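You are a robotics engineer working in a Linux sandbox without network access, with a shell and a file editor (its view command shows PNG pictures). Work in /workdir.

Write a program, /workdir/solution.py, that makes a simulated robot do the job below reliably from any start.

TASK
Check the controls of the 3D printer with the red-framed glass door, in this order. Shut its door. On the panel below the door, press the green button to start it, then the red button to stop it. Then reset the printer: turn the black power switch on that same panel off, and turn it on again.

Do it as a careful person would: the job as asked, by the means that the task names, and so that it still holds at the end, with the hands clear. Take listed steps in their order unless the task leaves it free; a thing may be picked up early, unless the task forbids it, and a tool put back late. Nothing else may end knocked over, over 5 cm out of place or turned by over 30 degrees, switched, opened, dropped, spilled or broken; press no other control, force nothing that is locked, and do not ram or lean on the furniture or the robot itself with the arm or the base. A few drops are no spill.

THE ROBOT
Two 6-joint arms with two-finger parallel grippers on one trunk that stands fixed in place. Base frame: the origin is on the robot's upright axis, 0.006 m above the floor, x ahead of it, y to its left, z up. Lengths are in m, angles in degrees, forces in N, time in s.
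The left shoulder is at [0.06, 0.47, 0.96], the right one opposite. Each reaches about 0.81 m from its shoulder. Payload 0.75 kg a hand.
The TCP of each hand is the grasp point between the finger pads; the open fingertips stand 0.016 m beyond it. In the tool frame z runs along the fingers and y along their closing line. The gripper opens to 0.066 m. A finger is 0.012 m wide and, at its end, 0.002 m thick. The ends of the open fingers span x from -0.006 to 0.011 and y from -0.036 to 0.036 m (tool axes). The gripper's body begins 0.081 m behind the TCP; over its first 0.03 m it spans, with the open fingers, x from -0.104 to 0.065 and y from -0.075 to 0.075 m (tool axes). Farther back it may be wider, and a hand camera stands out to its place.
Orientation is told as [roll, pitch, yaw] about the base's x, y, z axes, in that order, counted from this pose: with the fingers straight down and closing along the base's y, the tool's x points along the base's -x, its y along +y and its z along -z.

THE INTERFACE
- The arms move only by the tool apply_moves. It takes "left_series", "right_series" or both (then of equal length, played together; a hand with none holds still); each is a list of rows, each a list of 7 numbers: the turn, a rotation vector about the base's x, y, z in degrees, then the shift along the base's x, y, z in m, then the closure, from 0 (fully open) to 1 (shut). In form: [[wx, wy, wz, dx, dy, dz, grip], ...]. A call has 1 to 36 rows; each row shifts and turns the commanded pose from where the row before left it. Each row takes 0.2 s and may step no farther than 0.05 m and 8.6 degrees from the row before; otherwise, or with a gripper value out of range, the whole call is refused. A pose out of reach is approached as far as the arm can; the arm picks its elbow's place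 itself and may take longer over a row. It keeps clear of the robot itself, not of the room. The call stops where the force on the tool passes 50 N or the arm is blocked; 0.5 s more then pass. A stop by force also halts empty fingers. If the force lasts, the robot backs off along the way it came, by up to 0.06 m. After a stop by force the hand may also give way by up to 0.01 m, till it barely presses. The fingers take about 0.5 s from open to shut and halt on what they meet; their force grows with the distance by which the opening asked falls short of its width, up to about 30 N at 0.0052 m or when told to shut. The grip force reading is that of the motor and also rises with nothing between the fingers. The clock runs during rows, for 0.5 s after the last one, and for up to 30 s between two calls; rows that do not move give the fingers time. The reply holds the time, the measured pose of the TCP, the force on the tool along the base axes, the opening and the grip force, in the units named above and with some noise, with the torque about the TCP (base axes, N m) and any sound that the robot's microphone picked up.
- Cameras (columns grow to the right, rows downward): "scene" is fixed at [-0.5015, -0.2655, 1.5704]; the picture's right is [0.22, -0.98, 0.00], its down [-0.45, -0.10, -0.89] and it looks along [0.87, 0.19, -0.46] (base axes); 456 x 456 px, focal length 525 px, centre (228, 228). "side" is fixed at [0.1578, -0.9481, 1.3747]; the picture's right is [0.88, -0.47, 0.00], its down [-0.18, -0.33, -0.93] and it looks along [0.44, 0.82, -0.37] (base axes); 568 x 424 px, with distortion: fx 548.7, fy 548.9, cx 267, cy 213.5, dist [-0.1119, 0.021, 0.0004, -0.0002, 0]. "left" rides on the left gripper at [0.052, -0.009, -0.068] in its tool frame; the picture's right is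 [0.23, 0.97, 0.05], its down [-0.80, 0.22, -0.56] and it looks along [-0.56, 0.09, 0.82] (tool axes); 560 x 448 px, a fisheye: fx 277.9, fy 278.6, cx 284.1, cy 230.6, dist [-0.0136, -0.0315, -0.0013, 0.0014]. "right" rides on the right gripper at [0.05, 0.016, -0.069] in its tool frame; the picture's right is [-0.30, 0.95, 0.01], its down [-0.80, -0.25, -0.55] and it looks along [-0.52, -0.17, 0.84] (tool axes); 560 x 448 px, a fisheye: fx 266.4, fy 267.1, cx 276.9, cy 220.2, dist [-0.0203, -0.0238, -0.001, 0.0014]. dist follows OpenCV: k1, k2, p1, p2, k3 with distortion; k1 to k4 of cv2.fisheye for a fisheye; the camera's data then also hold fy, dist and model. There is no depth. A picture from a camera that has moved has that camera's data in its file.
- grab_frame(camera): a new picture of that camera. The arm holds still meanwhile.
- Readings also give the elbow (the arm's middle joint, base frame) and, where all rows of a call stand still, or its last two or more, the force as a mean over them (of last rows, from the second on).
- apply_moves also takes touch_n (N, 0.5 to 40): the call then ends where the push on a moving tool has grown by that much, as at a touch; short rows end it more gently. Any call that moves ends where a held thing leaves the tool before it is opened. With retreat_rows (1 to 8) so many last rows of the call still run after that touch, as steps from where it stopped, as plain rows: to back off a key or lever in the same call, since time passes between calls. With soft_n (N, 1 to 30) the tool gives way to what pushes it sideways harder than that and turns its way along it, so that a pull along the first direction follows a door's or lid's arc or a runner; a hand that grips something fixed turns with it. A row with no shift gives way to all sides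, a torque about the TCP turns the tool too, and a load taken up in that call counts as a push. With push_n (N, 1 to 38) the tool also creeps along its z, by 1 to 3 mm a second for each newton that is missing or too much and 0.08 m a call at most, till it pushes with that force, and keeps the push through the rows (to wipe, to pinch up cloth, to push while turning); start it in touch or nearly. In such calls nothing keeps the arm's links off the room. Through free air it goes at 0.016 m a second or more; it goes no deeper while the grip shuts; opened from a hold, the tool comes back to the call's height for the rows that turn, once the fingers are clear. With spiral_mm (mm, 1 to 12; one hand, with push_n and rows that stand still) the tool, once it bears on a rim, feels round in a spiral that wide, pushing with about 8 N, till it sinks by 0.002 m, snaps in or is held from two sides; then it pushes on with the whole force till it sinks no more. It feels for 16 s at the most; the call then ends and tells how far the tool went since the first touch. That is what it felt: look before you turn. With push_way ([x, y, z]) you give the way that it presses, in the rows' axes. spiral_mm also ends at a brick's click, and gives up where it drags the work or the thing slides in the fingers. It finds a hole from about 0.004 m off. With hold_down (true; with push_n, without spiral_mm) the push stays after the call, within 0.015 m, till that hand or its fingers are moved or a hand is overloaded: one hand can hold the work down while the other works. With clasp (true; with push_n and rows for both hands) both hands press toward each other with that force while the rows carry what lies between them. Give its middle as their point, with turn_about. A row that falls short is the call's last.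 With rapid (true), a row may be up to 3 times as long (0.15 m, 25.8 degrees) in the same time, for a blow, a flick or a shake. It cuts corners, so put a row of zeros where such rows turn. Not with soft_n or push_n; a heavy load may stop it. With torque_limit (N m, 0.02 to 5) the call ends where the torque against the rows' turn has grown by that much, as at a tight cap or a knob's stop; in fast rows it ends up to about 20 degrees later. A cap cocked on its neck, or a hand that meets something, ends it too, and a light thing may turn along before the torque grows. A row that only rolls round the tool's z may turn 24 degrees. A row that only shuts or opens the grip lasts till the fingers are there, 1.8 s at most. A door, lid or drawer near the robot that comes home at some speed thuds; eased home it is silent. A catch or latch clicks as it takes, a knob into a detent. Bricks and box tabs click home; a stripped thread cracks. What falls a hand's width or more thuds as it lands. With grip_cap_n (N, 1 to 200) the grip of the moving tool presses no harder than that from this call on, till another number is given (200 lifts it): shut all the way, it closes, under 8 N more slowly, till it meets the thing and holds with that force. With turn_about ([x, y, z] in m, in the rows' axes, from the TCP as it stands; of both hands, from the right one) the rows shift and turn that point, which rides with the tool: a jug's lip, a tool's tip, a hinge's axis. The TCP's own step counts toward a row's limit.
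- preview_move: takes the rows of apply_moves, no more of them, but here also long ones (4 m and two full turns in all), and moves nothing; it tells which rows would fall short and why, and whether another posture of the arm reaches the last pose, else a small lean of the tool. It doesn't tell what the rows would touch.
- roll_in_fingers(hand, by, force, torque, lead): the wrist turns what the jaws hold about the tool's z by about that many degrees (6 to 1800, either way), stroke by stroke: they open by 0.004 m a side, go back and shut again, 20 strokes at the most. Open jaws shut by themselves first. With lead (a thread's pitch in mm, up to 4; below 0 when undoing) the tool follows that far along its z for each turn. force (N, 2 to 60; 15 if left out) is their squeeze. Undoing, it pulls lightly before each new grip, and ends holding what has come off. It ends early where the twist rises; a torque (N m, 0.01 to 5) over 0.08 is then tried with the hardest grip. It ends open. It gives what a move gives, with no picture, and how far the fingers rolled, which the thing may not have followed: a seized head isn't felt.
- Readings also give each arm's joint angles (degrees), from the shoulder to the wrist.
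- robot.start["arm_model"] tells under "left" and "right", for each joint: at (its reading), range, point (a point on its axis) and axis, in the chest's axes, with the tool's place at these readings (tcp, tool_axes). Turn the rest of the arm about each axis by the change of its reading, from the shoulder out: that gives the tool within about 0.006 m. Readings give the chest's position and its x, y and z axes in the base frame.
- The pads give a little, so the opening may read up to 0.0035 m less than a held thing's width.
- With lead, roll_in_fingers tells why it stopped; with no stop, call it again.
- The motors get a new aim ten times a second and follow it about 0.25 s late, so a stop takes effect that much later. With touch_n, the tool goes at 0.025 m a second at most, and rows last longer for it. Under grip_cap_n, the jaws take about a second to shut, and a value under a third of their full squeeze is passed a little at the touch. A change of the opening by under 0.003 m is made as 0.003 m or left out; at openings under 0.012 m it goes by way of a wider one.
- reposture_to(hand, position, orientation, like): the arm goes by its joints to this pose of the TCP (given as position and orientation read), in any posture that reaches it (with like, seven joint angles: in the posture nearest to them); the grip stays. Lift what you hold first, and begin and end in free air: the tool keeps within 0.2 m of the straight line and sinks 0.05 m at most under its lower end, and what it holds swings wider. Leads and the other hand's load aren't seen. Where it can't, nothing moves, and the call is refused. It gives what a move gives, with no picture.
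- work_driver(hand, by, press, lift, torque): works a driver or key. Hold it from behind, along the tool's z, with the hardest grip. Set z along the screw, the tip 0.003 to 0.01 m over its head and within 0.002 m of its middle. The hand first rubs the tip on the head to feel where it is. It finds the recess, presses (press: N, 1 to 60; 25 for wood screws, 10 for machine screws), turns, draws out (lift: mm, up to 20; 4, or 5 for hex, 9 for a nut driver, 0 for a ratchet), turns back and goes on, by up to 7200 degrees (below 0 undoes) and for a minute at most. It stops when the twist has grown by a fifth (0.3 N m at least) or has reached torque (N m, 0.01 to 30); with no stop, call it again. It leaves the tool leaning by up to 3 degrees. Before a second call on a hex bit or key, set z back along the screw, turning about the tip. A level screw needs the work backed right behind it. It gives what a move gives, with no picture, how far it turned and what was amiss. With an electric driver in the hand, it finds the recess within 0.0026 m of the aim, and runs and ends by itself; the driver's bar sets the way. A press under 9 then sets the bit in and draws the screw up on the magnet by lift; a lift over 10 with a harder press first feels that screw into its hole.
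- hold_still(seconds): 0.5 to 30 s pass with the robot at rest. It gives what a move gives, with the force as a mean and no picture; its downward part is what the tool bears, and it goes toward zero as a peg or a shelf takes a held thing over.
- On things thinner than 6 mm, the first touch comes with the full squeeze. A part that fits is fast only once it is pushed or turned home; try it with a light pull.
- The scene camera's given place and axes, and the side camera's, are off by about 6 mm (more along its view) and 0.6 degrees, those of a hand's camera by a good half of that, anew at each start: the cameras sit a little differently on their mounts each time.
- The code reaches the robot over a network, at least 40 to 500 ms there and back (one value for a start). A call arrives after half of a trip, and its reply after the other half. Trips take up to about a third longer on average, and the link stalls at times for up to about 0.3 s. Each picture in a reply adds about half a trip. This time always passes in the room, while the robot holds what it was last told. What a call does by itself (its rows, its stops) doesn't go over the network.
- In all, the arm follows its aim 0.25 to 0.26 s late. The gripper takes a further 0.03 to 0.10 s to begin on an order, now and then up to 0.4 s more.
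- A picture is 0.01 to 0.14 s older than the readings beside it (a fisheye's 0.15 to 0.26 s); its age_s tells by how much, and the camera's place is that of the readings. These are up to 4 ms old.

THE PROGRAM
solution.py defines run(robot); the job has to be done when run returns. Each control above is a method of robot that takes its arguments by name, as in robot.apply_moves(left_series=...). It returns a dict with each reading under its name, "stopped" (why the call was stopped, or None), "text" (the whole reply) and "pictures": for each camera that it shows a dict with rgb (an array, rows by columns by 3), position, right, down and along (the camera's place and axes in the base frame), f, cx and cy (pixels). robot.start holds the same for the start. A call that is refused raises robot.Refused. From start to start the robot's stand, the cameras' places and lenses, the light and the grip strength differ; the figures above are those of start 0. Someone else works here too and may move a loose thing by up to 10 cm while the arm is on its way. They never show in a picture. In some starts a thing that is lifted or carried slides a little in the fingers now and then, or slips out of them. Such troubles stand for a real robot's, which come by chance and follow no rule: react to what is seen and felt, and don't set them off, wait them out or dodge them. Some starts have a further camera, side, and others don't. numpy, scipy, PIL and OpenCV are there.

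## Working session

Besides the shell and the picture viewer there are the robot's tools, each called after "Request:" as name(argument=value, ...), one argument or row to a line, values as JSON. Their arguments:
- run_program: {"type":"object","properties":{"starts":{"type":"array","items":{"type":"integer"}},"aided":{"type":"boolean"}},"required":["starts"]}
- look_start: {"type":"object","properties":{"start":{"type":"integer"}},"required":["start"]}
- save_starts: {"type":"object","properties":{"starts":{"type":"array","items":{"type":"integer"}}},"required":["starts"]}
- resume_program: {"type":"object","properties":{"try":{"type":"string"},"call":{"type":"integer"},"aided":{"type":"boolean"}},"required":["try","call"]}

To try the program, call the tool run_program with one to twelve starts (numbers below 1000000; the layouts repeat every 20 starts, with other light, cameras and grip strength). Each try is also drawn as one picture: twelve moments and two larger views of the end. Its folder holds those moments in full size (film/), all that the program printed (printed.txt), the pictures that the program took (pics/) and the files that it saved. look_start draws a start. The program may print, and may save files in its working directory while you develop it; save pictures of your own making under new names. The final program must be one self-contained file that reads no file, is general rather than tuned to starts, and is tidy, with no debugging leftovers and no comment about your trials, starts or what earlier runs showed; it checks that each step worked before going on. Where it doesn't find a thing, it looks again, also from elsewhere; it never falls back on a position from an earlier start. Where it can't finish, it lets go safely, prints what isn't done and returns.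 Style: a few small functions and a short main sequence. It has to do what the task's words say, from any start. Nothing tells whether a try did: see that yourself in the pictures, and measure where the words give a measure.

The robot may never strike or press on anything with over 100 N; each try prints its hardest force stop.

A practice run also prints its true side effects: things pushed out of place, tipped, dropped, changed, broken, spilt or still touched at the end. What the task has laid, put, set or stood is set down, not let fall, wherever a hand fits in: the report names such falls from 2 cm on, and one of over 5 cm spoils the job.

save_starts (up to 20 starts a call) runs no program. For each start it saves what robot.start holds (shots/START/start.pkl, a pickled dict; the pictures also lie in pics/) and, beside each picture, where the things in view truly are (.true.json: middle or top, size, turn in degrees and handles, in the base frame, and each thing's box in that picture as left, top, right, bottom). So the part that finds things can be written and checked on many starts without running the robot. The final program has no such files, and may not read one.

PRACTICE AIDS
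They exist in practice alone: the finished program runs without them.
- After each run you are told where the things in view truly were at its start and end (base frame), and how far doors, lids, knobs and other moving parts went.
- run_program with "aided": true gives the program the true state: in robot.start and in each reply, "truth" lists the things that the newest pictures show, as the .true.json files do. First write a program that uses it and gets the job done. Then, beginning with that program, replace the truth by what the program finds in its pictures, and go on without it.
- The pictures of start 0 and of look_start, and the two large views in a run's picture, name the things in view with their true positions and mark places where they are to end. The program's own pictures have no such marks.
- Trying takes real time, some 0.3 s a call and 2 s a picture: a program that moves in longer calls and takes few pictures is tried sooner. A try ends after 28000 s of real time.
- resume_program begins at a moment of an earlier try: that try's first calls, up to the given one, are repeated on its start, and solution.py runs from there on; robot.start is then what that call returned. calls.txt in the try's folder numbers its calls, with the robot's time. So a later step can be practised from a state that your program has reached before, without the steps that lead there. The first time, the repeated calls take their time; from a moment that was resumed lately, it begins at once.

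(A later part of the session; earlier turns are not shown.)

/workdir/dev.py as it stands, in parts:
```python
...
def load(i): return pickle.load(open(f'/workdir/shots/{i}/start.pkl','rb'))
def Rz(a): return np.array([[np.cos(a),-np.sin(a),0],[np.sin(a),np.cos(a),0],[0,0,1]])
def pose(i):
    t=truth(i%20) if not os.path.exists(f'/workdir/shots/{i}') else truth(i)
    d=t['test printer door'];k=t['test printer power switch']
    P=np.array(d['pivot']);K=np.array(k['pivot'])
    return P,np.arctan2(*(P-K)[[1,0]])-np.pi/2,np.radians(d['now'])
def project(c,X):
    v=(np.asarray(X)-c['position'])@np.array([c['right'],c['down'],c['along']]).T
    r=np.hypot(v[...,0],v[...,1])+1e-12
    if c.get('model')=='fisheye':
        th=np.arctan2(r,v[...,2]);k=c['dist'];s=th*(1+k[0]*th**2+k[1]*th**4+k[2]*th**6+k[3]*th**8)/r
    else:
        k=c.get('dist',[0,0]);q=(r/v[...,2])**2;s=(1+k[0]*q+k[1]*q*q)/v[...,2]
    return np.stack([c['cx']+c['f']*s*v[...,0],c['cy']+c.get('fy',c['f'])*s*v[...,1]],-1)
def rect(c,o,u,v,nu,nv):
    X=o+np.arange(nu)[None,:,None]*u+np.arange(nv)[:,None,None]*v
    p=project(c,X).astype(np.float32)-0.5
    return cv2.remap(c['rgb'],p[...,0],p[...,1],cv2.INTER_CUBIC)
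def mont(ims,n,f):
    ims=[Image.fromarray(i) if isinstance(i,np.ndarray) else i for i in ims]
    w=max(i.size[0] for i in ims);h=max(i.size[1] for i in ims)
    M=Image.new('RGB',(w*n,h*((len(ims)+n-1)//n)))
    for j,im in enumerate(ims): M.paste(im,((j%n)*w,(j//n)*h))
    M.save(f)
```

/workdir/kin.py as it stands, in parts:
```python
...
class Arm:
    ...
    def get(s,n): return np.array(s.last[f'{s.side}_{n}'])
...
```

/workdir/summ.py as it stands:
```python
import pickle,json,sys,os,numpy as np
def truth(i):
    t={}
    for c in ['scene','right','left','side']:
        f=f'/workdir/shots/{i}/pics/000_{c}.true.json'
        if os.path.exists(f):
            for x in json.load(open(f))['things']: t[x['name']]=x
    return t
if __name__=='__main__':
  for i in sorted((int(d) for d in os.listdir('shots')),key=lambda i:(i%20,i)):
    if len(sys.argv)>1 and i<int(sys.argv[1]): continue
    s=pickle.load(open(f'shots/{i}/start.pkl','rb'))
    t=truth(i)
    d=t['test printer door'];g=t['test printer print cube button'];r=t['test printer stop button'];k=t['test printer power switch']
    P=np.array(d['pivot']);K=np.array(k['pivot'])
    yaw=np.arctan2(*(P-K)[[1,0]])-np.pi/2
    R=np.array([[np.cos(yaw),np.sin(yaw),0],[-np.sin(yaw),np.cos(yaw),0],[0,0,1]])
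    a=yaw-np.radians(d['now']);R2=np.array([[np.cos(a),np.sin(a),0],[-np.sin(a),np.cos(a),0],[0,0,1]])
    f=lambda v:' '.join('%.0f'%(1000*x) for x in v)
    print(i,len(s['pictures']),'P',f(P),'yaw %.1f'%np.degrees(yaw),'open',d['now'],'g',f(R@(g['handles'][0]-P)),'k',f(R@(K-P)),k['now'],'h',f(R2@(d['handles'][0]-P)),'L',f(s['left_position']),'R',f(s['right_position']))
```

```bash
cd /workdir; for s in 0 8 9; do head -7 runs/004_start$s/printed.txt | cut -c1-330; done; ls runs/004_start0; python3 - <<'E'
from dev import *
d='runs/003_start0/pics/'
a=Image.open(d+'007_right.png').crop((50,20,550,230)).resize((1500,630),Image.BICUBIC)
b=Image.open(d+'028_right.png').crop((140,20,440,200)).resize((750,450),Image.BICUBIC)
c=Image.open(d+'033_right.png').crop((160,80,310,180)).resize((750,500),Image.BICUBIC)
M=Image.new('RGB',(1500,1130));M.paste(a,(0,0));M.paste(b,(0,630));M.paste(c,(750,630));M.save('pics/a.png')
E
```

```text
rep t 2.3 p [ 0.4842 -0.261   1.0465] o [ 18.7 -33.7   1.4] F [0.4 1.1 7. ] M [-0.16  0.31  0.04] w 0.066 0.0 q [ 23.9  -0.6 101.4   8.2  41.8  12.5] None {} []
['right_position: [0.4842, -0.261, 1.0465]', 'right_orientation: [18.7, -33.7, 1.4]', 'right_force: [0.4, 1.1, 7.0]', 'right_moment: [-0.16, 0.31, 0.04]', 'right_grip_width: 0.066', 'right_grasp_force: 0.0', 'right_joint angles: [23.9, -0.6, 0.0, 101.4, 8.2, 41.8, 12.5]', 'right_elbow: [0.1121, -0.4471, 1.2609]', 'chest position
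rep t 4.7 p [ 0.5956 -0.3883  0.9376] o [  1.6 -74.4   0.5] F [2.6 1.2 5.4] M [0.02 0.36 0.12] w 0.066 0.3 q [ 12.2  20.  120.   16.8 -35.4 -10.7] None {} []
['right_position: [0.5956, -0.3883, 0.9376]', 'right_orientation: [1.6, -74.4, 0.5]', 'right_force: [2.6, 1.2, 5.4]', 'right_moment: [0.02, 0.36, 0.12]', 'right_grip_width: 0.066', 'right_grasp_force: 0.3', 'right_joint angles: [12.2, 20.0, 0.0, 120.0, 16.8, -35.4, -10.7]', 'right_elbow: [0.2151, -0.4359, 1.221]', 'chest positio
rep t 6.0 p [ 0.594  -0.3721  0.8853] o [ -1.8 -84.    3.3] F [-1.9 -1.1  6.7] M [ 0.01  0.3  -0.07] w 0.066 0.1 q [ 15.4  33.9 120.2  16.2 -58.9  -7.3] None {} []
['right_position: [0.594, -0.3721, 0.8853]', 'right_orientation: [-1.8, -84.0, 3.3]', 'right_force: [-1.9, -1.1, 6.7]', 'right_moment: [0.01, 0.3, -0.07]', 'right_grip_width: 0.066', 'right_grasp_force: 0.1', 'right_joint angles: [15.4, 33.9, 0.0, 120.2, 16.2, -58.9, -7.3]', 'right_elbow: [0.269, -0.412, 1.176]', 'chest position
[0. 0. 0. 0. 0. 0.] [-0.2  0.1  0.2  0.1  0.3 -0.1] [-0.3 -1.2  6.8] [ 0.02  0.38 -0.06] None
rep t 2.3 p [0.3888 0.1077 1.0735] o [ 50.7 -36.7  16.5] F [3.6 4.5 7.2] M [-0.27  0.09  0.21] w 0.0661 0.0 q [53.7 31.3 60.7 38.9 38.1 -0.7] None {} []
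['right_position: [0.3888, 0.1077, 1.0735]', 'right_orientation: [50.7, -36.7, 16.5]', 'right_force: [3.6, 4.5, 7.2]', 'right_moment: [-0.27, 0.09, 0.21]', 'right_grip_width: 0.0661', 'right_grasp_force: 0.0', 'right_joint angles: [53.7, 31.3, 0.0, 60.7, 38.9, 38.1, -0.7]', 'right_elbow: [0.182, -0.303, 1.1849]', 'chest position
rep t 4.6 p [ 0.5961 -0.0811  0.9404] o [ -0.2 -74.7   5.5] F [3.2 1.9 4.7] M [0.03 0.1  0.35] w 0.0661 0.0 q [ 47.1  42.2  77.5  78.9 -40.9 -62.2] None {} []
['right_position: [0.5961, -0.0811, 0.9404]', 'right_orientation: [-0.2, -74.7, 5.5]', 'right_force: [3.2, 1.9, 4.7]', 'right_moment: [0.03, 0.1, 0.35]', 'right_grip_width: 0.0661', 'right_grasp_force: 0.0', 'right_joint angles: [47.1, 42.2, 0.0, 77.5, 78.9, -40.9, -62.2]', 'right_elbow: [0.227, -0.2901, 1.1421]', 'chest positio
rep t 5.7 p [ 0.5933 -0.0677  0.8825] o [ -7.8 -83.6  12.5] F [-13.1 -14.6   7.3] M [0.06 0.37 0.19] w 0.0661 0.1 q [ 49.   53.4  75.   63.1 -51.3 -45.6] None {} []
['right_position: [0.5933, -0.0677, 0.8825]', 'right_orientation: [-7.8, -83.6, 12.5]', 'right_force: [-13.1, -14.6, 7.3]', 'right_moment: [0.06, 0.37, 0.19]', 'right_grip_width: 0.0661', 'right_grasp_force: 0.1', 'right_joint angles: [49.0, 53.4, 0.0, 75.0, 63.1, -51.3, -45.6]', 'right_elbow: [0.241, -0.261, 1.0909]', 'chest po
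[0. 0. 0. 0. 0. 0.] [-0.1  0.5  0.7  0.1  0.2  0. ] [-11.4 -12.4   6.1] [0.05 0.09 0.  ] None
rep t 2.5 p [ 0.4222 -0.1923  1.0476] o [ 50.4 -29.3 -20.1] F [-0.6  0.2  5.4] M [-0.13  0.32  0.32] w 0.0659 0.0 q [ 31.6  -8.5 119.4  44.7  19.4   1.7] None {} []
['right_position: [0.4222, -0.1923, 1.0476]', 'right_orientation: [50.4, -29.3, -20.1]', 'right_force: [-0.6, 0.2, 5.4]', 'right_moment: [-0.13, 0.32, 0.32]', 'right_grip_width: 0.0659', 'right_grasp_force: 0.0', 'right_joint angles: [31.6, -8.5, 0.0, 119.4, 44.7, 19.4, 1.7]', 'right_elbow: [0.0721, -0.4621, 1.2659]', 'chest pos
rep t 5.1 p [ 0.3586 -0.527   0.9485] o [  1.7 -74.7 -52.9] F [ 1.7 -0.4  7. ] M [0.33 0.15 0.32] w 0.0659 0.1 q [ 27.6  -1.5 151.7  88.1 -71.2 -30.6] None {} []
['right_position: [0.3586, -0.527, 0.9485]', 'right_orientation: [1.7, -74.7, -52.9]', 'right_force: [1.7, -0.4, 7.0]', 'right_moment: [0.33, 0.15, 0.32]', 'right_grip_width: 0.0659', 'right_grasp_force: 0.1', 'right_joint angles: [27.6, -1.5, 0.0, 151.7, 88.1, -71.2, -30.6]', 'right_elbow: [0.106, -0.4461, 1.261]', 'chest posit
rep t 6.4 p [ 0.3699 -0.5185  0.8978] o [ -7.1 -84.3 -44.9] F [-5.4 -4.7  8.4] M [0.32 0.3  0.  ] w 0.0659 0.0 q [ 29.9  22.6 148.5  83.  -83.1  -9.6] None {} []
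['right_position: [0.3699, -0.5185, 0.8978]', 'right_orientation: [-7.1, -84.3, -44.9]', 'right_force: [-5.4, -4.7, 8.4]', 'right_moment: [0.32, 0.3, 0.0]', 'right_grip_width: 0.0659', 'right_grasp_force: 0.0', 'right_joint angles: [29.9, 22.6, 0.0, 148.5, 83.0, -83.1, -9.6]', 'right_elbow: [0.2079, -0.3851, 1.214]', 'chest posi
[0. 0. 0. 0. 0. 0.] [-0.1 -0.2  0.3  0.5  0.5 -0.7] [-5.8 -4.4  9.4] [ 0.38  0.34 -0.03] None
calls.txt
data.pkl
film
film.png
pics
printed.txt
solution.py
```

View /workdir/pics/a.png

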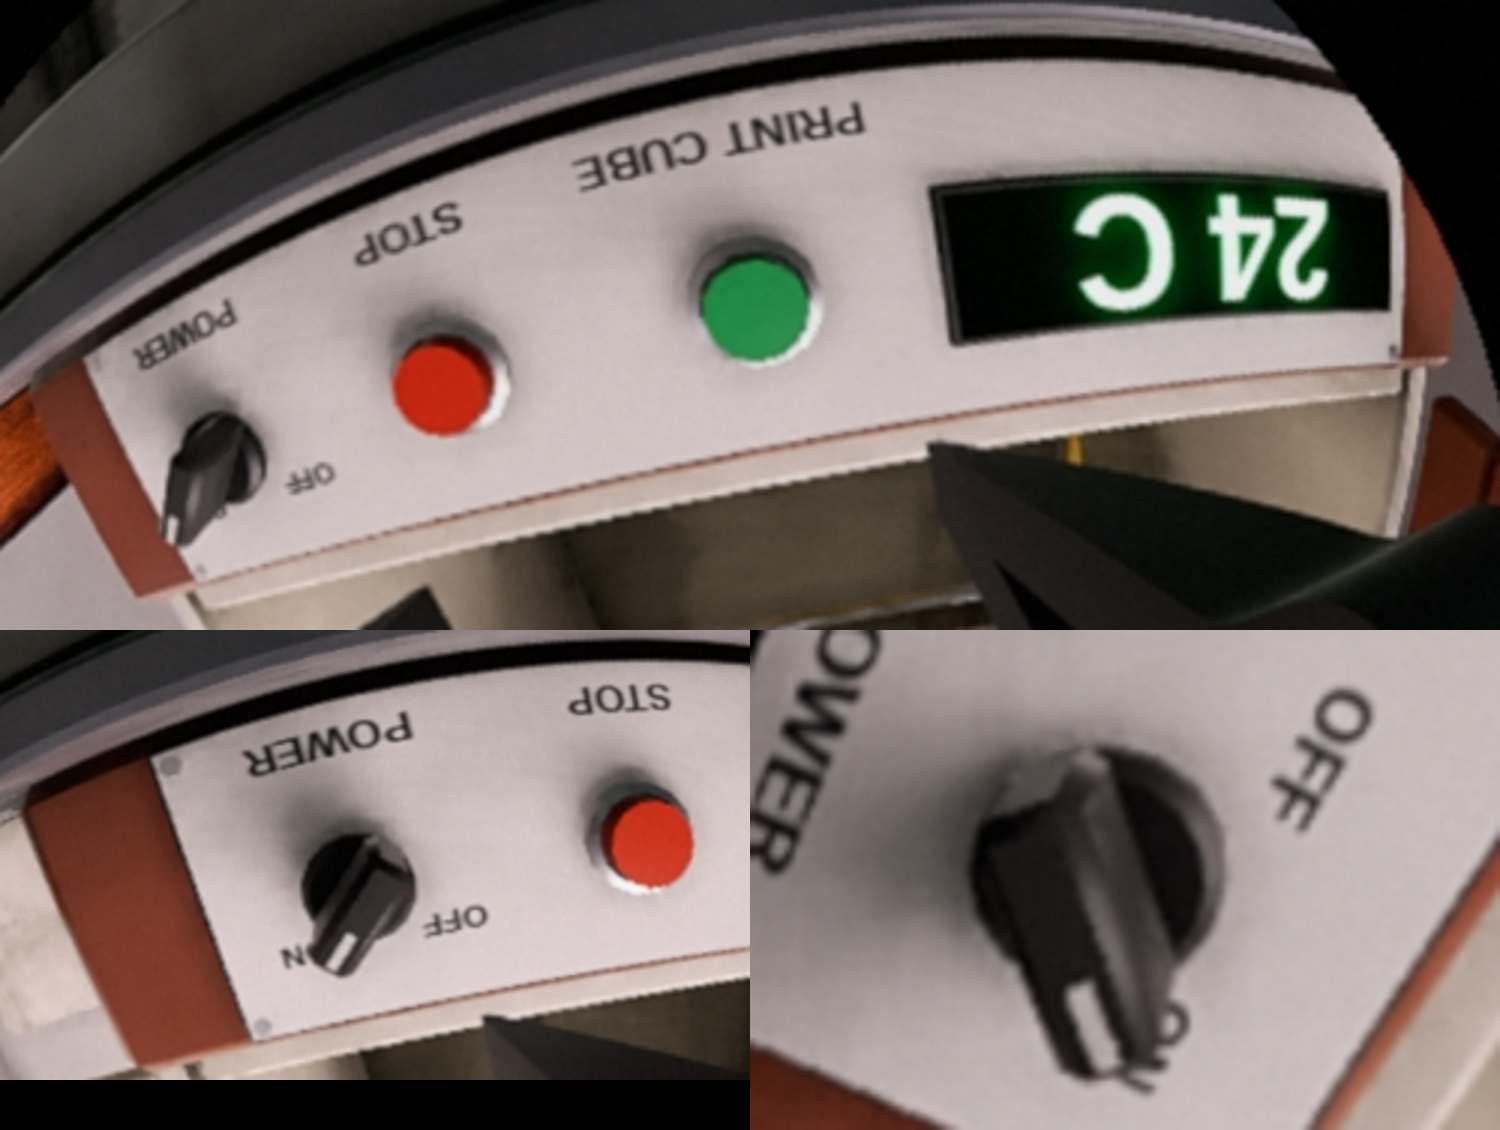

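```bash
cd /workdir; cat >> dev.py <<'E'
def pic(f):
    c={k:(np.array(v) if isinstance(v,list) else v) for k,v in json.load(open(f+'.json')).items()};c['rgb']=np.array(Image.open(f+'.png').convert('RGB'));return c
np.set_printoptions(suppress=True,precision=4,linewidth=200)
E
grep -h -o "\]\] *'.*" runs/004_start*/printed.txt | head -4 | cut -c1-250
python3 - <<'E'
from dev import *
from scipy.optimize import least_squares
from scipy.spatial.transform import Rotation as Rot
d='runs/003_start0/pics/'
A=lambda x,y:(50+x/3,20+y/3);B=lambda x,y:(140+x/2.5,20+(y-630)/2.5);C=lambda x,y:(160+(x-750)/5,80+(y-630)/5)
obs={'007':dict(g=A(755,313),r=A(438,392),pkb=A(82,352),pkt=A(195,585),pht=A(1402,360),dgb=A(928,186),dgt=A(952,347),dhb=A(1390,189),dht=A(1392,310),bkt=A(135,597),bkb=A(30,388),bht=A(1448,360),m=A(172,527)),
'028':dict(r=B(651,846),pkb=B(152,757),pkt=B(252,1040),bkb=B(28,805),bkt=B(135,1067),m=B(343,947),k=B(359,888),g=(485,102)),
'004':dict(g=(266,142),r=(206,166),dgb=(296,115),dgt=(307,144),dhb=(400,87),dht=(410,113),pkb=(121,178),pkt=(137,228),phb=(398,70),pht=(424,125)),
'033':dict(m=C(1090,1025),k=C(1098,870),r=(870-568,12),pkb=(705-568,152),pkt=(820-568,205))}
def pts(v):
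    yk,yh,zb,zt,dg,dh,db,dt,bk,bh,bb,bt,mx,my,mz=v
    return dict(g=[-.011,-.2228,-.0455],r=[-.011,-.2904,-.0455],k=[-.001,-.358,-.0455],pkb=[0,yk,zb],pkt=[0,yk,zt],phb=[0,yh,zb],pht=[0,yh,zt],dgb=[-.001,dg,db],dgt=[-.001,dg,dt],dhb=[-.001,dh,db],dht=[-.001,dh,dt],bkt=[.002,bk,bt],bkb=[.002,bk,bb],bht=[.002,bh,bt],m=[mx,my,mz])
cams={k:pic(d+k+'_right') for k in obs}
def cor(c,v):
    R=Rot.from_rotvec(v[:3],degrees=True).as_matrix();return {**c,'position':c['position']+v[3:],**{a:R@c[a] for a in['right','down','along']}}
P,y,_=pose(0)
def res(x):
    M=pts(x[:15]);r=[]
    for i,(k,o) in enumerate(obs.items()):
        v=x[15+6*i:21+6*i];c=cor(cams[k],v)
        for n,p in o.items(): r+=list(project(c,P+Rz(y)@M[n])-p)
        r+=list(v/[10,10,10,.03,.03,.03])
    return r
s=least_squares(res,np.r_[-.385,-.018,-.083,-.008,-.17,-.03,-.064,-.027,-.43,0,-.09,0,-.025,-.365,-.04,np.zeros(24)],x_scale='jac')
print(s.x[:15]*1000,np.std(s.fun));print(s.x[15:].reshape(4,6))
ims=[]
for i,k in enumerate(obs):
    c=cor(cams[k],s.x[15+6*i:21+6*i]);R=Rz(y)
    if k=='007':
        im0=rect(c,P+R@[0,0.02,0.01],R@[0,-.0004,0],R@[0,0,-.0004],1200,300)
    if k in('028','033'):
      for x in(-.001,s.x[12]):
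        ims.append(rect(c,P+R@[x,-.358+.03,-.0455+.03],R@[0,-.0002,0],R@[0,0,-.0002],300,300).copy());cv2.drawMarker(ims[-1],(150,150),(0,255,255))
Image.fromarray(np.vstack([im0,np.hstack(ims)])).save('pics/a.png')
E
```

```text
]]'] [ 0.2145 -0.0075 -0.0447 -0.346   0.3844  0.5735] [-0.0018  0.0009 -0.0009] [ 0.0004 -0.0003  0.0004]
]]'] [ 0.029  -0.015  -0.1894 -0.3919  0.7688  0.647 ] [-0.0002  0.002  -0.0014] [ 0.0004 -0.0002  0.0004]
]]'] [-0.1839  0.0428  0.2323  0.1961  0.739  -0.2375] [-0.0012 -0.0018 -0.0037] [ 0.0001 -0.0005 -0.0006]
]]'] [ 0.1341  0.3549 -0.0917 -0.5045  0.2839  0.3092] [-0.0008  0.0005 -0.0046] [-0.0001  0.0003 -0.    ]
[-394.4709  -33.8026  -88.1181  -13.0858 -182.7903  -44.5506  -64.3792  -29.335  -428.4338   -5.3554  -89.9676  -12.6195  -27.3803 -362.517   -40.4714] 0.9329869633887153
[[-3.0537 -1.5776 -2.0049 -0.0111 -0.0099  0.0121]
 [-3.2034 -1.7336 -0.6732 -0.0109 -0.0108  0.013 ]
 [-2.0029 -6.2007 -0.9637 -0.0089 -0.0079 -0.0105]
 [-3.4348 -2.6356 -1.1751 -0.012  -0.0097  0.006 ]]
```

View /workdir/pics/a.png

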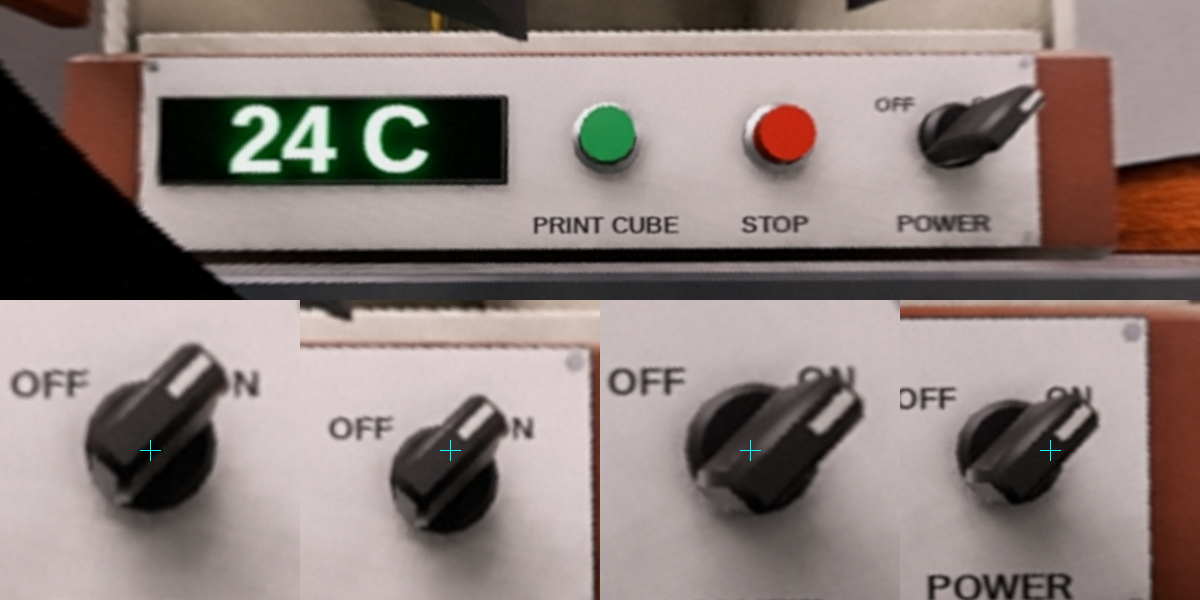

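```bash
cd /workdir; cat > p1_vision.py <<'E'
"""Shut the 3D printer's door, start and stop the printer, and switch it off and on again."""
from dataclasses import dataclass, replace

import cv2
import numpy as np
from scipy.optimize import least_squares
from scipy.spatial.transform import Rotation

# The printer's axes start at the foot of the door's hinge: x into the printer, y to the left, z up.
# The door's axes are the same when it is shut. Lengths are in m, angles in degrees.
DOOR_WIDTH, DOOR_HEIGHT, DOOR_THICK, DOOR_BAR = 0.436, 0.364, 0.014, 0.032
GREEN_BUTTON = np.array([-0.011, -0.2228, -0.0455])
RED_BUTTON = np.array([-0.011, -0.2904, -0.0455])
SWITCH = np.array([0.0, -0.358, -0.0455])
RED, GREEN, LIGHT = range(3)
X, Y, Z = np.eye(3)
RANDOM = np.random.default_rng(0)


def turn(axis, degrees):
    """Rotation matrix (or a stack of them) about an axis."""
    return Rotation.from_rotvec(np.multiply.outer(degrees, axis), degrees=True).as_matrix()


@dataclass
class Printer:
    hinge: np.ndarray
    yaw: float
    door: float


def marks(points, colour, weight):
    """Rows of (x, y, z, colour, weight): a positive weight expects that colour there, a negative one doesn't."""
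    return np.c_[points, np.full(len(points), colour), np.full(len(points), weight)]


def edge(points, inward, colour, weight=1.0):
    return np.r_[marks(points + inward, colour, weight), marks(points - inward, colour, -weight)]


def rim(centre, radius, colour, weight=1.0, arc=(0, 345)):
    outward = turn(X, np.arange(arc[0], arc[1] + 1, 15)) @ Z
    return edge(centre + radius * outward, -0.001 * outward, colour, weight)


def door_marks():
    """The four red bars of the door's frame."""
    half = DOOR_BAR / 2
    corners = np.array([[DOOR_THICK / 2, -y, z] for y, z in [(half, half), (DOOR_WIDTH - half, half),
                        (DOOR_WIDTH - half, DOOR_HEIGHT - half), (half, DOOR_HEIGHT - half)]])
    parts = []
    for a, b, across in zip(corners, np.roll(corners, -1, 0), (Z, Y, Z, Y)):
        line = np.linspace(a, b, 12)[1:-1]
        for side in (half * across, -half * across, DOOR_THICK / 2 * X, -DOOR_THICK / 2 * X):
            parts.append(edge(line + 1.2 * side, -0.6 * side, RED))
    return np.concatenate(parts)


def front_marks():
    """What shows of the printer's base from afar: red around the panel, and the two buttons."""
    parts = [marks(np.linspace([0.008, -0.02, -0.0126], [0.008, -0.42, -0.0126], 16), RED, 2),
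             marks(np.linspace([0.0, -0.05, -0.06], [0.0, -0.25, -0.06], 8), RED, -2),
             marks(np.linspace([0.045, -0.04, 0.005], [0.045, -0.4, 0.005], 16), RED, -1)]
    for y in (-0.02, -0.412):
        line = np.linspace([0.002, y, -0.025], [0.002, y, -0.08], 3)
        parts += [marks(line, RED, 2), marks(line + 0.03 * Y, RED, -1), marks(line - 0.03 * Y, RED, -1)]
    for button, colour in ((GREEN_BUTTON, GREEN), (RED_BUTTON, RED)):
        around = button * [0, 1, 1] + 0.028 * np.array([Y, -Y, Z, -Z])
        parts += [marks([button + 0.003 * X], colour, 16), marks(around, colour, -4)]
    return np.concatenate(parts)


DOOR_MARKS, FRONT_MARKS = door_marks(), front_marks()


def project(picture, points):
    """Pixel columns and rows of points given in the base frame."""
    axes = np.array([picture["right"], picture["down"], picture["along"]])
    x, y, z = np.moveaxis((points - picture["position"]) @ axes.T, -1, 0)
    off_axis = np.hypot(x, y) + 1e-9
    angle = np.arctan2(off_axis, z)
    if picture.get("model") == "fisheye":
        radius, terms = np.minimum(angle, 1.6), picture["dist"]
    else:
        radius, terms = np.tan(np.minimum(angle, 0.9)), picture.get("dist", [0, 0])[:2]
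    scale = radius * np.polyval([*terms[::-1], 1], radius ** 2) / off_axis
    return (picture["cx"] - 0.5 + picture["f"] * scale * x,
            picture["cy"] - 0.5 + picture.get("fy", picture["f"]) * scale * y)


class View:
    """A picture as maps of how red, how green and how light it is."""

    def __init__(self, picture):
        self.picture, self.blurred = picture, {}
        r, g, b = np.moveaxis(picture["rgb"].astype(np.float32), -1, 0)
        total = r + g + b + 30
        red = ((r - g - np.abs(g - b) / 2) / total - 0.04) / 0.09
        green = ((g - (r + np.maximum(r, b)) / 2) / total - 0.03) / 0.15
        light = (total - 30) / np.percentile(total, 90)
        self.maps = np.clip(np.dstack([red, green, light]), 0, 1).astype(np.float32)

    def at(self, points, blur):
        """The maps, blurred by so many pixels, at a two-dimensional array of points."""
        blur = max(round(blur, 1), 0.5)
        if blur not in self.blurred:
            self.blurred[blur] = cv2.GaussianBlur(self.maps, (0, 0), blur)
        columns, rows = np.float32(project(self.picture, points))
        return cv2.remap(self.blurred[blur], columns, rows, cv2.INTER_LINEAR)

    def match(self, model, origins, axes, blur):
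        """How well a model's marks agree with the picture at each of several placings."""
        seen = self.at(model[:, :3] @ np.swapaxes(axes, 1, 2) + origins[:, None], blur)
        return seen[:, np.arange(len(model)), model[:, 3].astype(int)] @ model[:, 4]


def evolve(score, guesses, stages, keep=60, rounds=12):
    """The guess with the best score(guesses, stage), bred through the stages by differential evolution."""
    for stage in stages:
        values = np.concatenate([score(part, stage) for part in np.array_split(guesses, 1 + len(guesses) // 2000)])
        best = np.argsort(-values)[:keep]
        guesses, values = guesses[best], values[best]
        for _ in range(rounds):
            a, b = guesses[RANDOM.integers(keep, size=(2, keep))]
            leaders = guesses[RANDOM.choice(np.argsort(-values)[:keep // 4], keep)]
            trials = guesses + RANDOM.random((keep, 1)) * (leaders - guesses) + RANDOM.random((keep, 1)) ** 2 * (a - b)
            tried = score(trials, stage)
            better = tried > values
            guesses[better], values[better] = trials[better], tried[better]
    return guesses[np.argmax(values)]


def printer_score(views, guesses, blur):
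    total = 0
    for view in views:
        on_hand = view.picture.get("model") == "fisheye"
        pixels = view.picture["f"] * (max(blur, 0.05) if on_hand else blur)
        gain = 1 if on_hand else 1 + (blur / 0.015) ** 2
        total += gain * view.match(DOOR_MARKS, guesses[:, :3], turn(Z, guesses[:, 4]), pixels)
        total += gain * view.match(FRONT_MARKS, guesses[:, :3], turn(Z, guesses[:, 3]), pixels)
    return total
E
python3 - <<'E'
from dev import *
import p1_vision as V
ims=[]
for i in [0,2,9,10,14,15,16,17]:
  for c in['scene','side','right']:
    m=V.View(load(i)['pictures'][c]).maps.copy();m[...,2]*=.5
    ims.append(Image.fromarray((m*255).astype(np.uint8)).resize((300,260)))
mont(ims,6,'pics/a.png')
print({(c,p.get('model'),p['rgb'].shape) for i in range(40) for c,p in load(i)['pictures'].items()})
print([ (round(load(i)['pictures']['side']['f']),load(i)['pictures']['side']['dist'][0]) for i in range(0,40,4)])
print([ (load(i)['pictures']['scene']['position'],load(i+20)['pictures']['scene']['position']) for i in range(3)])
E
```

```text
{('right', 'fisheye', (448, 560, 3)), ('scene', None, (456, 456, 3)), ('side', 'radial', (424, 568, 3)), ('left', 'fisheye', (448, 560, 3))}
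[(549, np.float64(-0.1119)), (527, np.float64(-0.051)), (414, np.float64(-0.1032)), (533, np.float64(-0.0563)), (538, np.float64(-0.1196)), (482, np.float64(-0.101)), (533, np.float64(-0.1298)), (499, np.float64(-0.1196)), (448, np.float64(-0.1308)), (362, np.float64(-0.0676))]
[(array([-0.5015, -0.2655,  1.5704]), array([ 0.5315, -0.6358,  1.8499])), (array([ 0.2668, -0.5735,  1.7401]), array([-0.4279, -0.4217,  1.5455])), (array([ 0.5959, -0.4155,  1.7689]), array([ 0.5992, -0.367 ,  1.8065]))]
```

View /workdir/pics/a.png

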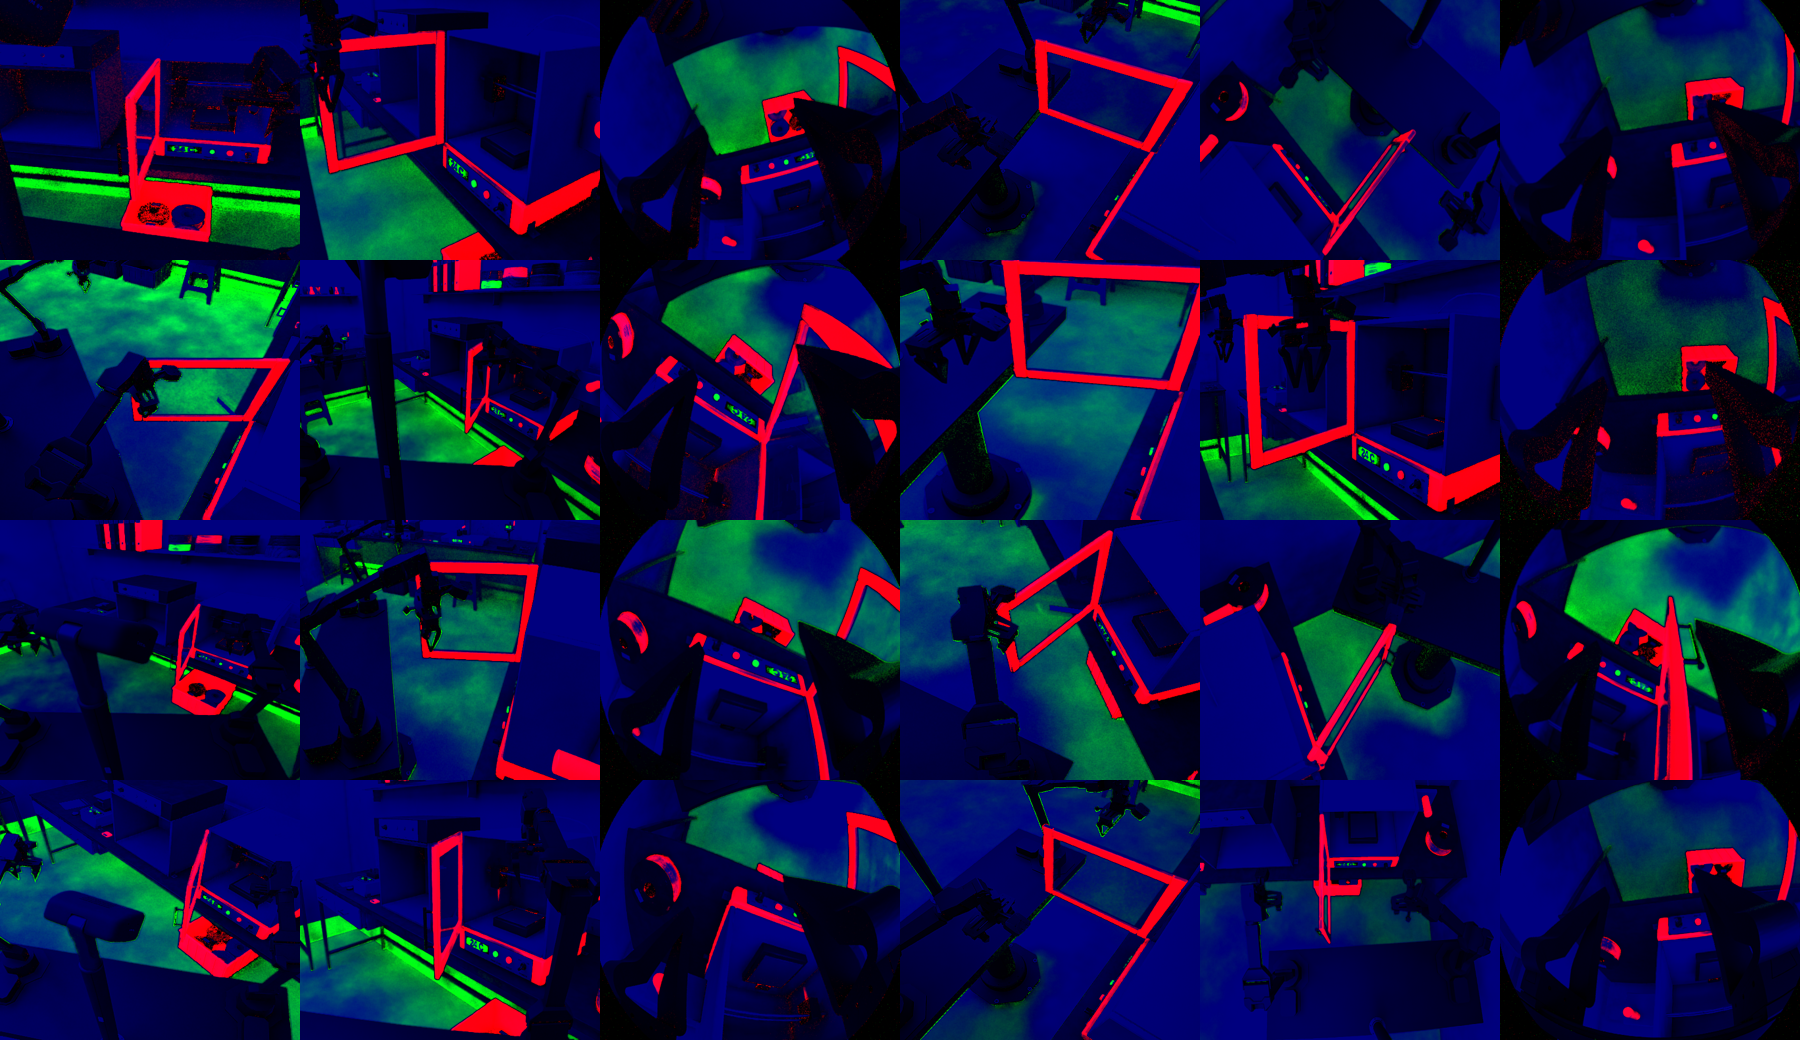

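Request:
save_starts(
  starts=[40,41,42,43,44,45,46,47,48,49,50,51,52,53,54,55,56,57,58,59],
)

```text
shots/40: start.pkl, pics/000_scene.true.json, pics/000_right.true.json, pics/000_left.true.json, pics/000_side.true.json
shots/41: start.pkl, pics/000_scene.true.json, pics/000_right.true.json, pics/000_left.true.json, pics/000_side.true.json
shots/42: start.pkl, pics/000_scene.true.json, pics/000_right.true.json, pics/000_left.true.json, pics/000_side.true.json
shots/43: start.pkl, pics/000_scene.true.json, pics/000_right.true.json, pics/000_left.true.json, pics/000_side.true.json
shots/44: start.pkl, pics/000_scene.true.json, pics/000_right.true.json, pics/000_left.true.json, pics/000_side.true.json
shots/45: start.pkl, pics/000_scene.true.json, pics/000_right.true.json, pics/000_left.true.json, pics/000_side.true.json
shots/46: start.pkl, pics/000_scene.true.json, pics/000_right.true.json, pics/000_left.true.json, pics/000_side.true.json
shots/47: start.pkl, pics/000_scene.true.json, pics/000_right.true.json, pics/000_left.true.json, pics/000_side.true.json
shots/48: start.pkl, pics/000_scene.true.json, pics/000_right.true.json, pics/000_left.true.json, pics/000_side.true.json
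shots/49: start.pkl, pics/000_scene.true.json, pics/000_right.true.json, pics/000_left.true.json, pics/000_side.true.json
shots/50: start.pkl, pics/000_scene.true.json, pics/000_right.true.json, pics/000_left.true.json, pics/000_side.true.json
shots/51: start.pkl, pics/000_scene.true.json, pics/000_right.true.json, pics/000_left.true.json, pics/000_side.true.json
shots/52: start.pkl, pics/000_scene.true.json, pics/000_right.true.json, pics/000_left.true.json, pics/000_side.true.json
shots/53: start.pkl, pics/000_scene.true.json, pics/000_right.true.json, pics/000_left.true.json, pics/000_side.true.json
shots/54: start.pkl, pics/000_scene.true.json, pics/000_right.true.json, pics/000_left.true.json, pics/000_side.true.json
shots/55: start.pkl, pics/000_scene.true.json, pics/000_right.true.json, pics/000_left.true.json, pics/000_side.true.json
shots/56: start.pkl, pics/000_scene.true.json, pics/000_right.true.json, pics/000_left.true.json, pics/000_side.true.json
shots/57: start.pkl, pics/000_scene.true.json, pics/000_right.true.json, pics/000_left.true.json, pics/000_side.true.json
shots/58: start.pkl, pics/000_scene.true.json, pics/000_right.true.json, pics/000_left.true.json, pics/000_side.true.json
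shots/59: start.pkl, pics/000_scene.true.json, pics/000_right.true.json, pics/000_left.true.json, pics/000_side.true.json
```

```bash
cd /workdir; sed -i 's/np.linspace(a, b, 12)\[1:-1\]/np.linspace(a, b, 9)[1:-1]/' p1_vision.py; cat > t_find.py <<'E'
import os;os.environ['OMP_NUM_THREADS']='1';os.environ['OPENBLAS_NUM_THREADS']='1'
from dev import *
import p1_vision as V,time,sys
from multiprocessing import Pool
cv2.setNumThreads(1)
def f(i):
    P,y,a=pose(i);t=np.r_[P,np.degrees([y,y-a])];out=f'{i} '
    pics=load(i)['pictures']
    for cams in(['scene','right','left'],['scene','right','left','side']):
        vs=[V.View(pics[c]) for c in cams if c in pics];t0=time.time()
        g=V.RANDOM.uniform([.4,-.6,.85,-70,0],[.9,.5,.98,30,112],(20000,5));g[:,4]=g[:,3]-g[:,4]
        sc=lambda g,b:V.printer_score(vs,g,b)
        x=V.evolve(sc,g,[.03,.02,.012],keep=200,rounds=15)
        fx=[v for v in vs if v.picture.get('model')!='fisheye']
        x2=V.evolve(lambda g,b:V.printer_score(fx,g,b),x+V.RANDOM.normal(size=(500,5))*[.02,.02,.02,3,3],[.01,.007],rounds=30)
        e=lambda x:' '.join('%4.0f'%v for v in (x-t)*[1000,1000,1000,1,1])
        out+=f' || {e(x)} | {e(x2)} s {sc(x[None],.012)[0]:.0f}/{sc(t[None],.012)[0]:.0f}'
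    return out+' %.0fs'%(time.time()-t0)
with Pool(2) as p:
    for o in p.imap(f,range(0,30)): print(o)
E
python3 t_find.py
```

```text
0  || -244  297  -43   -8   50 | -317  286    4   -5   52 s 34/38 ||   -5    5    7    1    0 |   -5    6    7    0    0 s 129/109 3s
1  ||    1   -8   13   -0    0 |    1   -2    8   -0   -0 s 89/84 ||    3  -11    7   -0    0 |    4   -7    5   -1    1 s 157/140 3s
2  ||  -13   26    6  -85    3 |  -14   29    4  -86    3 s 83/36 ||  -11   -2   19    2   -0 |   -9   -2   21    2    0 s 112/82 3s
3  ||   -1  -11   -4   -0    2 |    1   -4  -12   -0    0 s 96/68 ||   -2   -9    5   -0   -0 |   -1   -7    4   -0    0 s 145/135 3s
4  ||    8  -13   -4   -0   -0 |    7  -14   -2   -0    0 s 65/27 ||    2  -10   -4    1    0 |    3  -10   -6    1    0 s 111/72 3s
5  ||  -10   -4   16   -2    0 |   -8   -0   11   -1    0 s 82/69 ||   -4    1   11   -0   -0 |   -4    2    9   -0   -0 s 118/108 3s
6  || -105  -67   68  -37    6 |  -40  -26   26  -37    3 s 39/44 ||   -6   -5   10   -0    0 |   -5   -4   11   -1    0 s 96/91 2s
7  ||    8   13    2  -70    1 |    7   19    1  -69    2 s 94/63 ||   10    3    5   -0   -0 |   10    2    5   -0   -0 s 151/119 3s
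8  ||  -10    3    4   -0   -1 |  -10    3    4   -0   -1 s 82/57 ||   -7   -6   12   -0   -1 |   -7   -6   11   -0   -0 s 113/93 3s
9  ||  -11   -0  -14    0   -1 |  -13   -5   -0   -0    0 s 76/52 ||  -10    0    1    0    0 |   -9   -1    3   -0    0 s 108/97 2s
10  ||    4   17   -3    0    2 |    5   14   -4    0    1 s 83/70 ||    6    4   -1    0   -1 |    6    6   -3   -0   -0 s 165/154 3s
11  ||    2    1    1   -0   -2 |    4    3    4   -1   -0 s 80/78 ||    0   -4    5   -0    0 |    4    0    3   -1    0 s 162/158 3s
12  ||  -14   -5   26   -0    2 |   -2   -2   13   -1    1 s 80/74 ||   -2   -2    8    0    1 |    0   -1    7   -0    1 s 132/125 2s
13  ||   -8    2   -9    1   -1 |  -16    1    8   -1    0 s 80/73 ||  -12    1    7   -0   -0 |  -11    1    6   -0   -0 s 120/107 3s
14  || -245  337   95    7   42 | -332  359  152   13   43 s 26/41 ||   -2    1   -3    3   -0 |   -2    1    3    0    0 s 97/96 3s
15  ||   10   11  -20    2    0 |   -5    6    9    0    2 s 69/65 ||   -3    5    4    1    1 |   -3    4    5    1    1 s 109/106 2s
16  ||    1    9    6   -1    0 |  -52   13   61   -1    1 s 39/36 ||    2   -1    1    0    0 |    4   -2    1    0   -0 s 92/91 3s
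17  ||   -4    9   -5    0    0 |   -4   12   -6    0    1 s 76/70 ||   -2    1    3    0    0 |   -3    0    6   -0    0 s 123/120 2s
18  ||  -14    1    6    0    0 |  -15    9   -3    0    0 s 84/50 ||  -12   -1    2    0    1 |  -10   -0    2   -0    0 s 156/132 3s
19  ||    1   -2    2   -0   -0 |    1    2   -2   -0   -1 s 91/91 ||    3    5   -1   -0    0 |    3    6   -1   -0    1 s 151/142 3s
20  ||   14   -4   -6   -0   -0 |   14   -5   -5   -0   -0 s 83/45 ||   12   -2  -10    1   -1 |   12    2  -11    0   -0 s 135/102 3s
21  ||  -13    1    8  -43    1 |   -9    2    5  -46    1 s 67/80 ||   -7    1    6    0    0 |   -6    2    5    0    0 s 145/137 3s
22  ||  -11   -5   -4    1    0 |  -11   -3   -4    0    1 s 76/50 ||  -10   -3   -4    0    0 |  -10   -4   -4    0    0 s 125/88 3s
23  ||   -8  -24   18   -0    3 |   -1  -11    2   -0    0 s 85/75 ||   -1  -11   -3   -0   -0 |   -0   -9   -4   -0   -0 s 165/138 3s
24  ||   -3    7    3    1    3 |    7   12  -17    1    1 s 60/57 ||   -0    6   -6    0    1 |   -1    5   -5    0    1 s 107/103 4s
25  ||    1    2   -6    0    0 |   -2    5  -10    0   -0 s 69/66 ||    4   -3    3   -0    1 |    4   -4    4   -1    0 s 145/136 3s
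26  ||    0   -3    8   -0   -1 |    3    1    6   -1   -0 s 94/90 ||    1    0    1    0   -0 |    4    3   -0   -0   -0 s 174/173 3s
27  ||   11   14    4  -70    2 |   10   22    2  -70    4 s 86/50 ||   13   11   -3   -0   -0 |   13   11   -4   -0   -0 s 151/120 3s
28  ||   17   -5   -5   -4    0 |    3    4   -3   -0   -0 s 49/71 ||    4    2   -0   -0    0 |    2   -0    4   -0   -0 s 121/122 3s
29  ||    3   13   -5    0    1 |   -8    5   15    0    1 s 71/53 ||   -9    6   10    0    0 |  -10    3   14    0    0 s 103/82 3s
```

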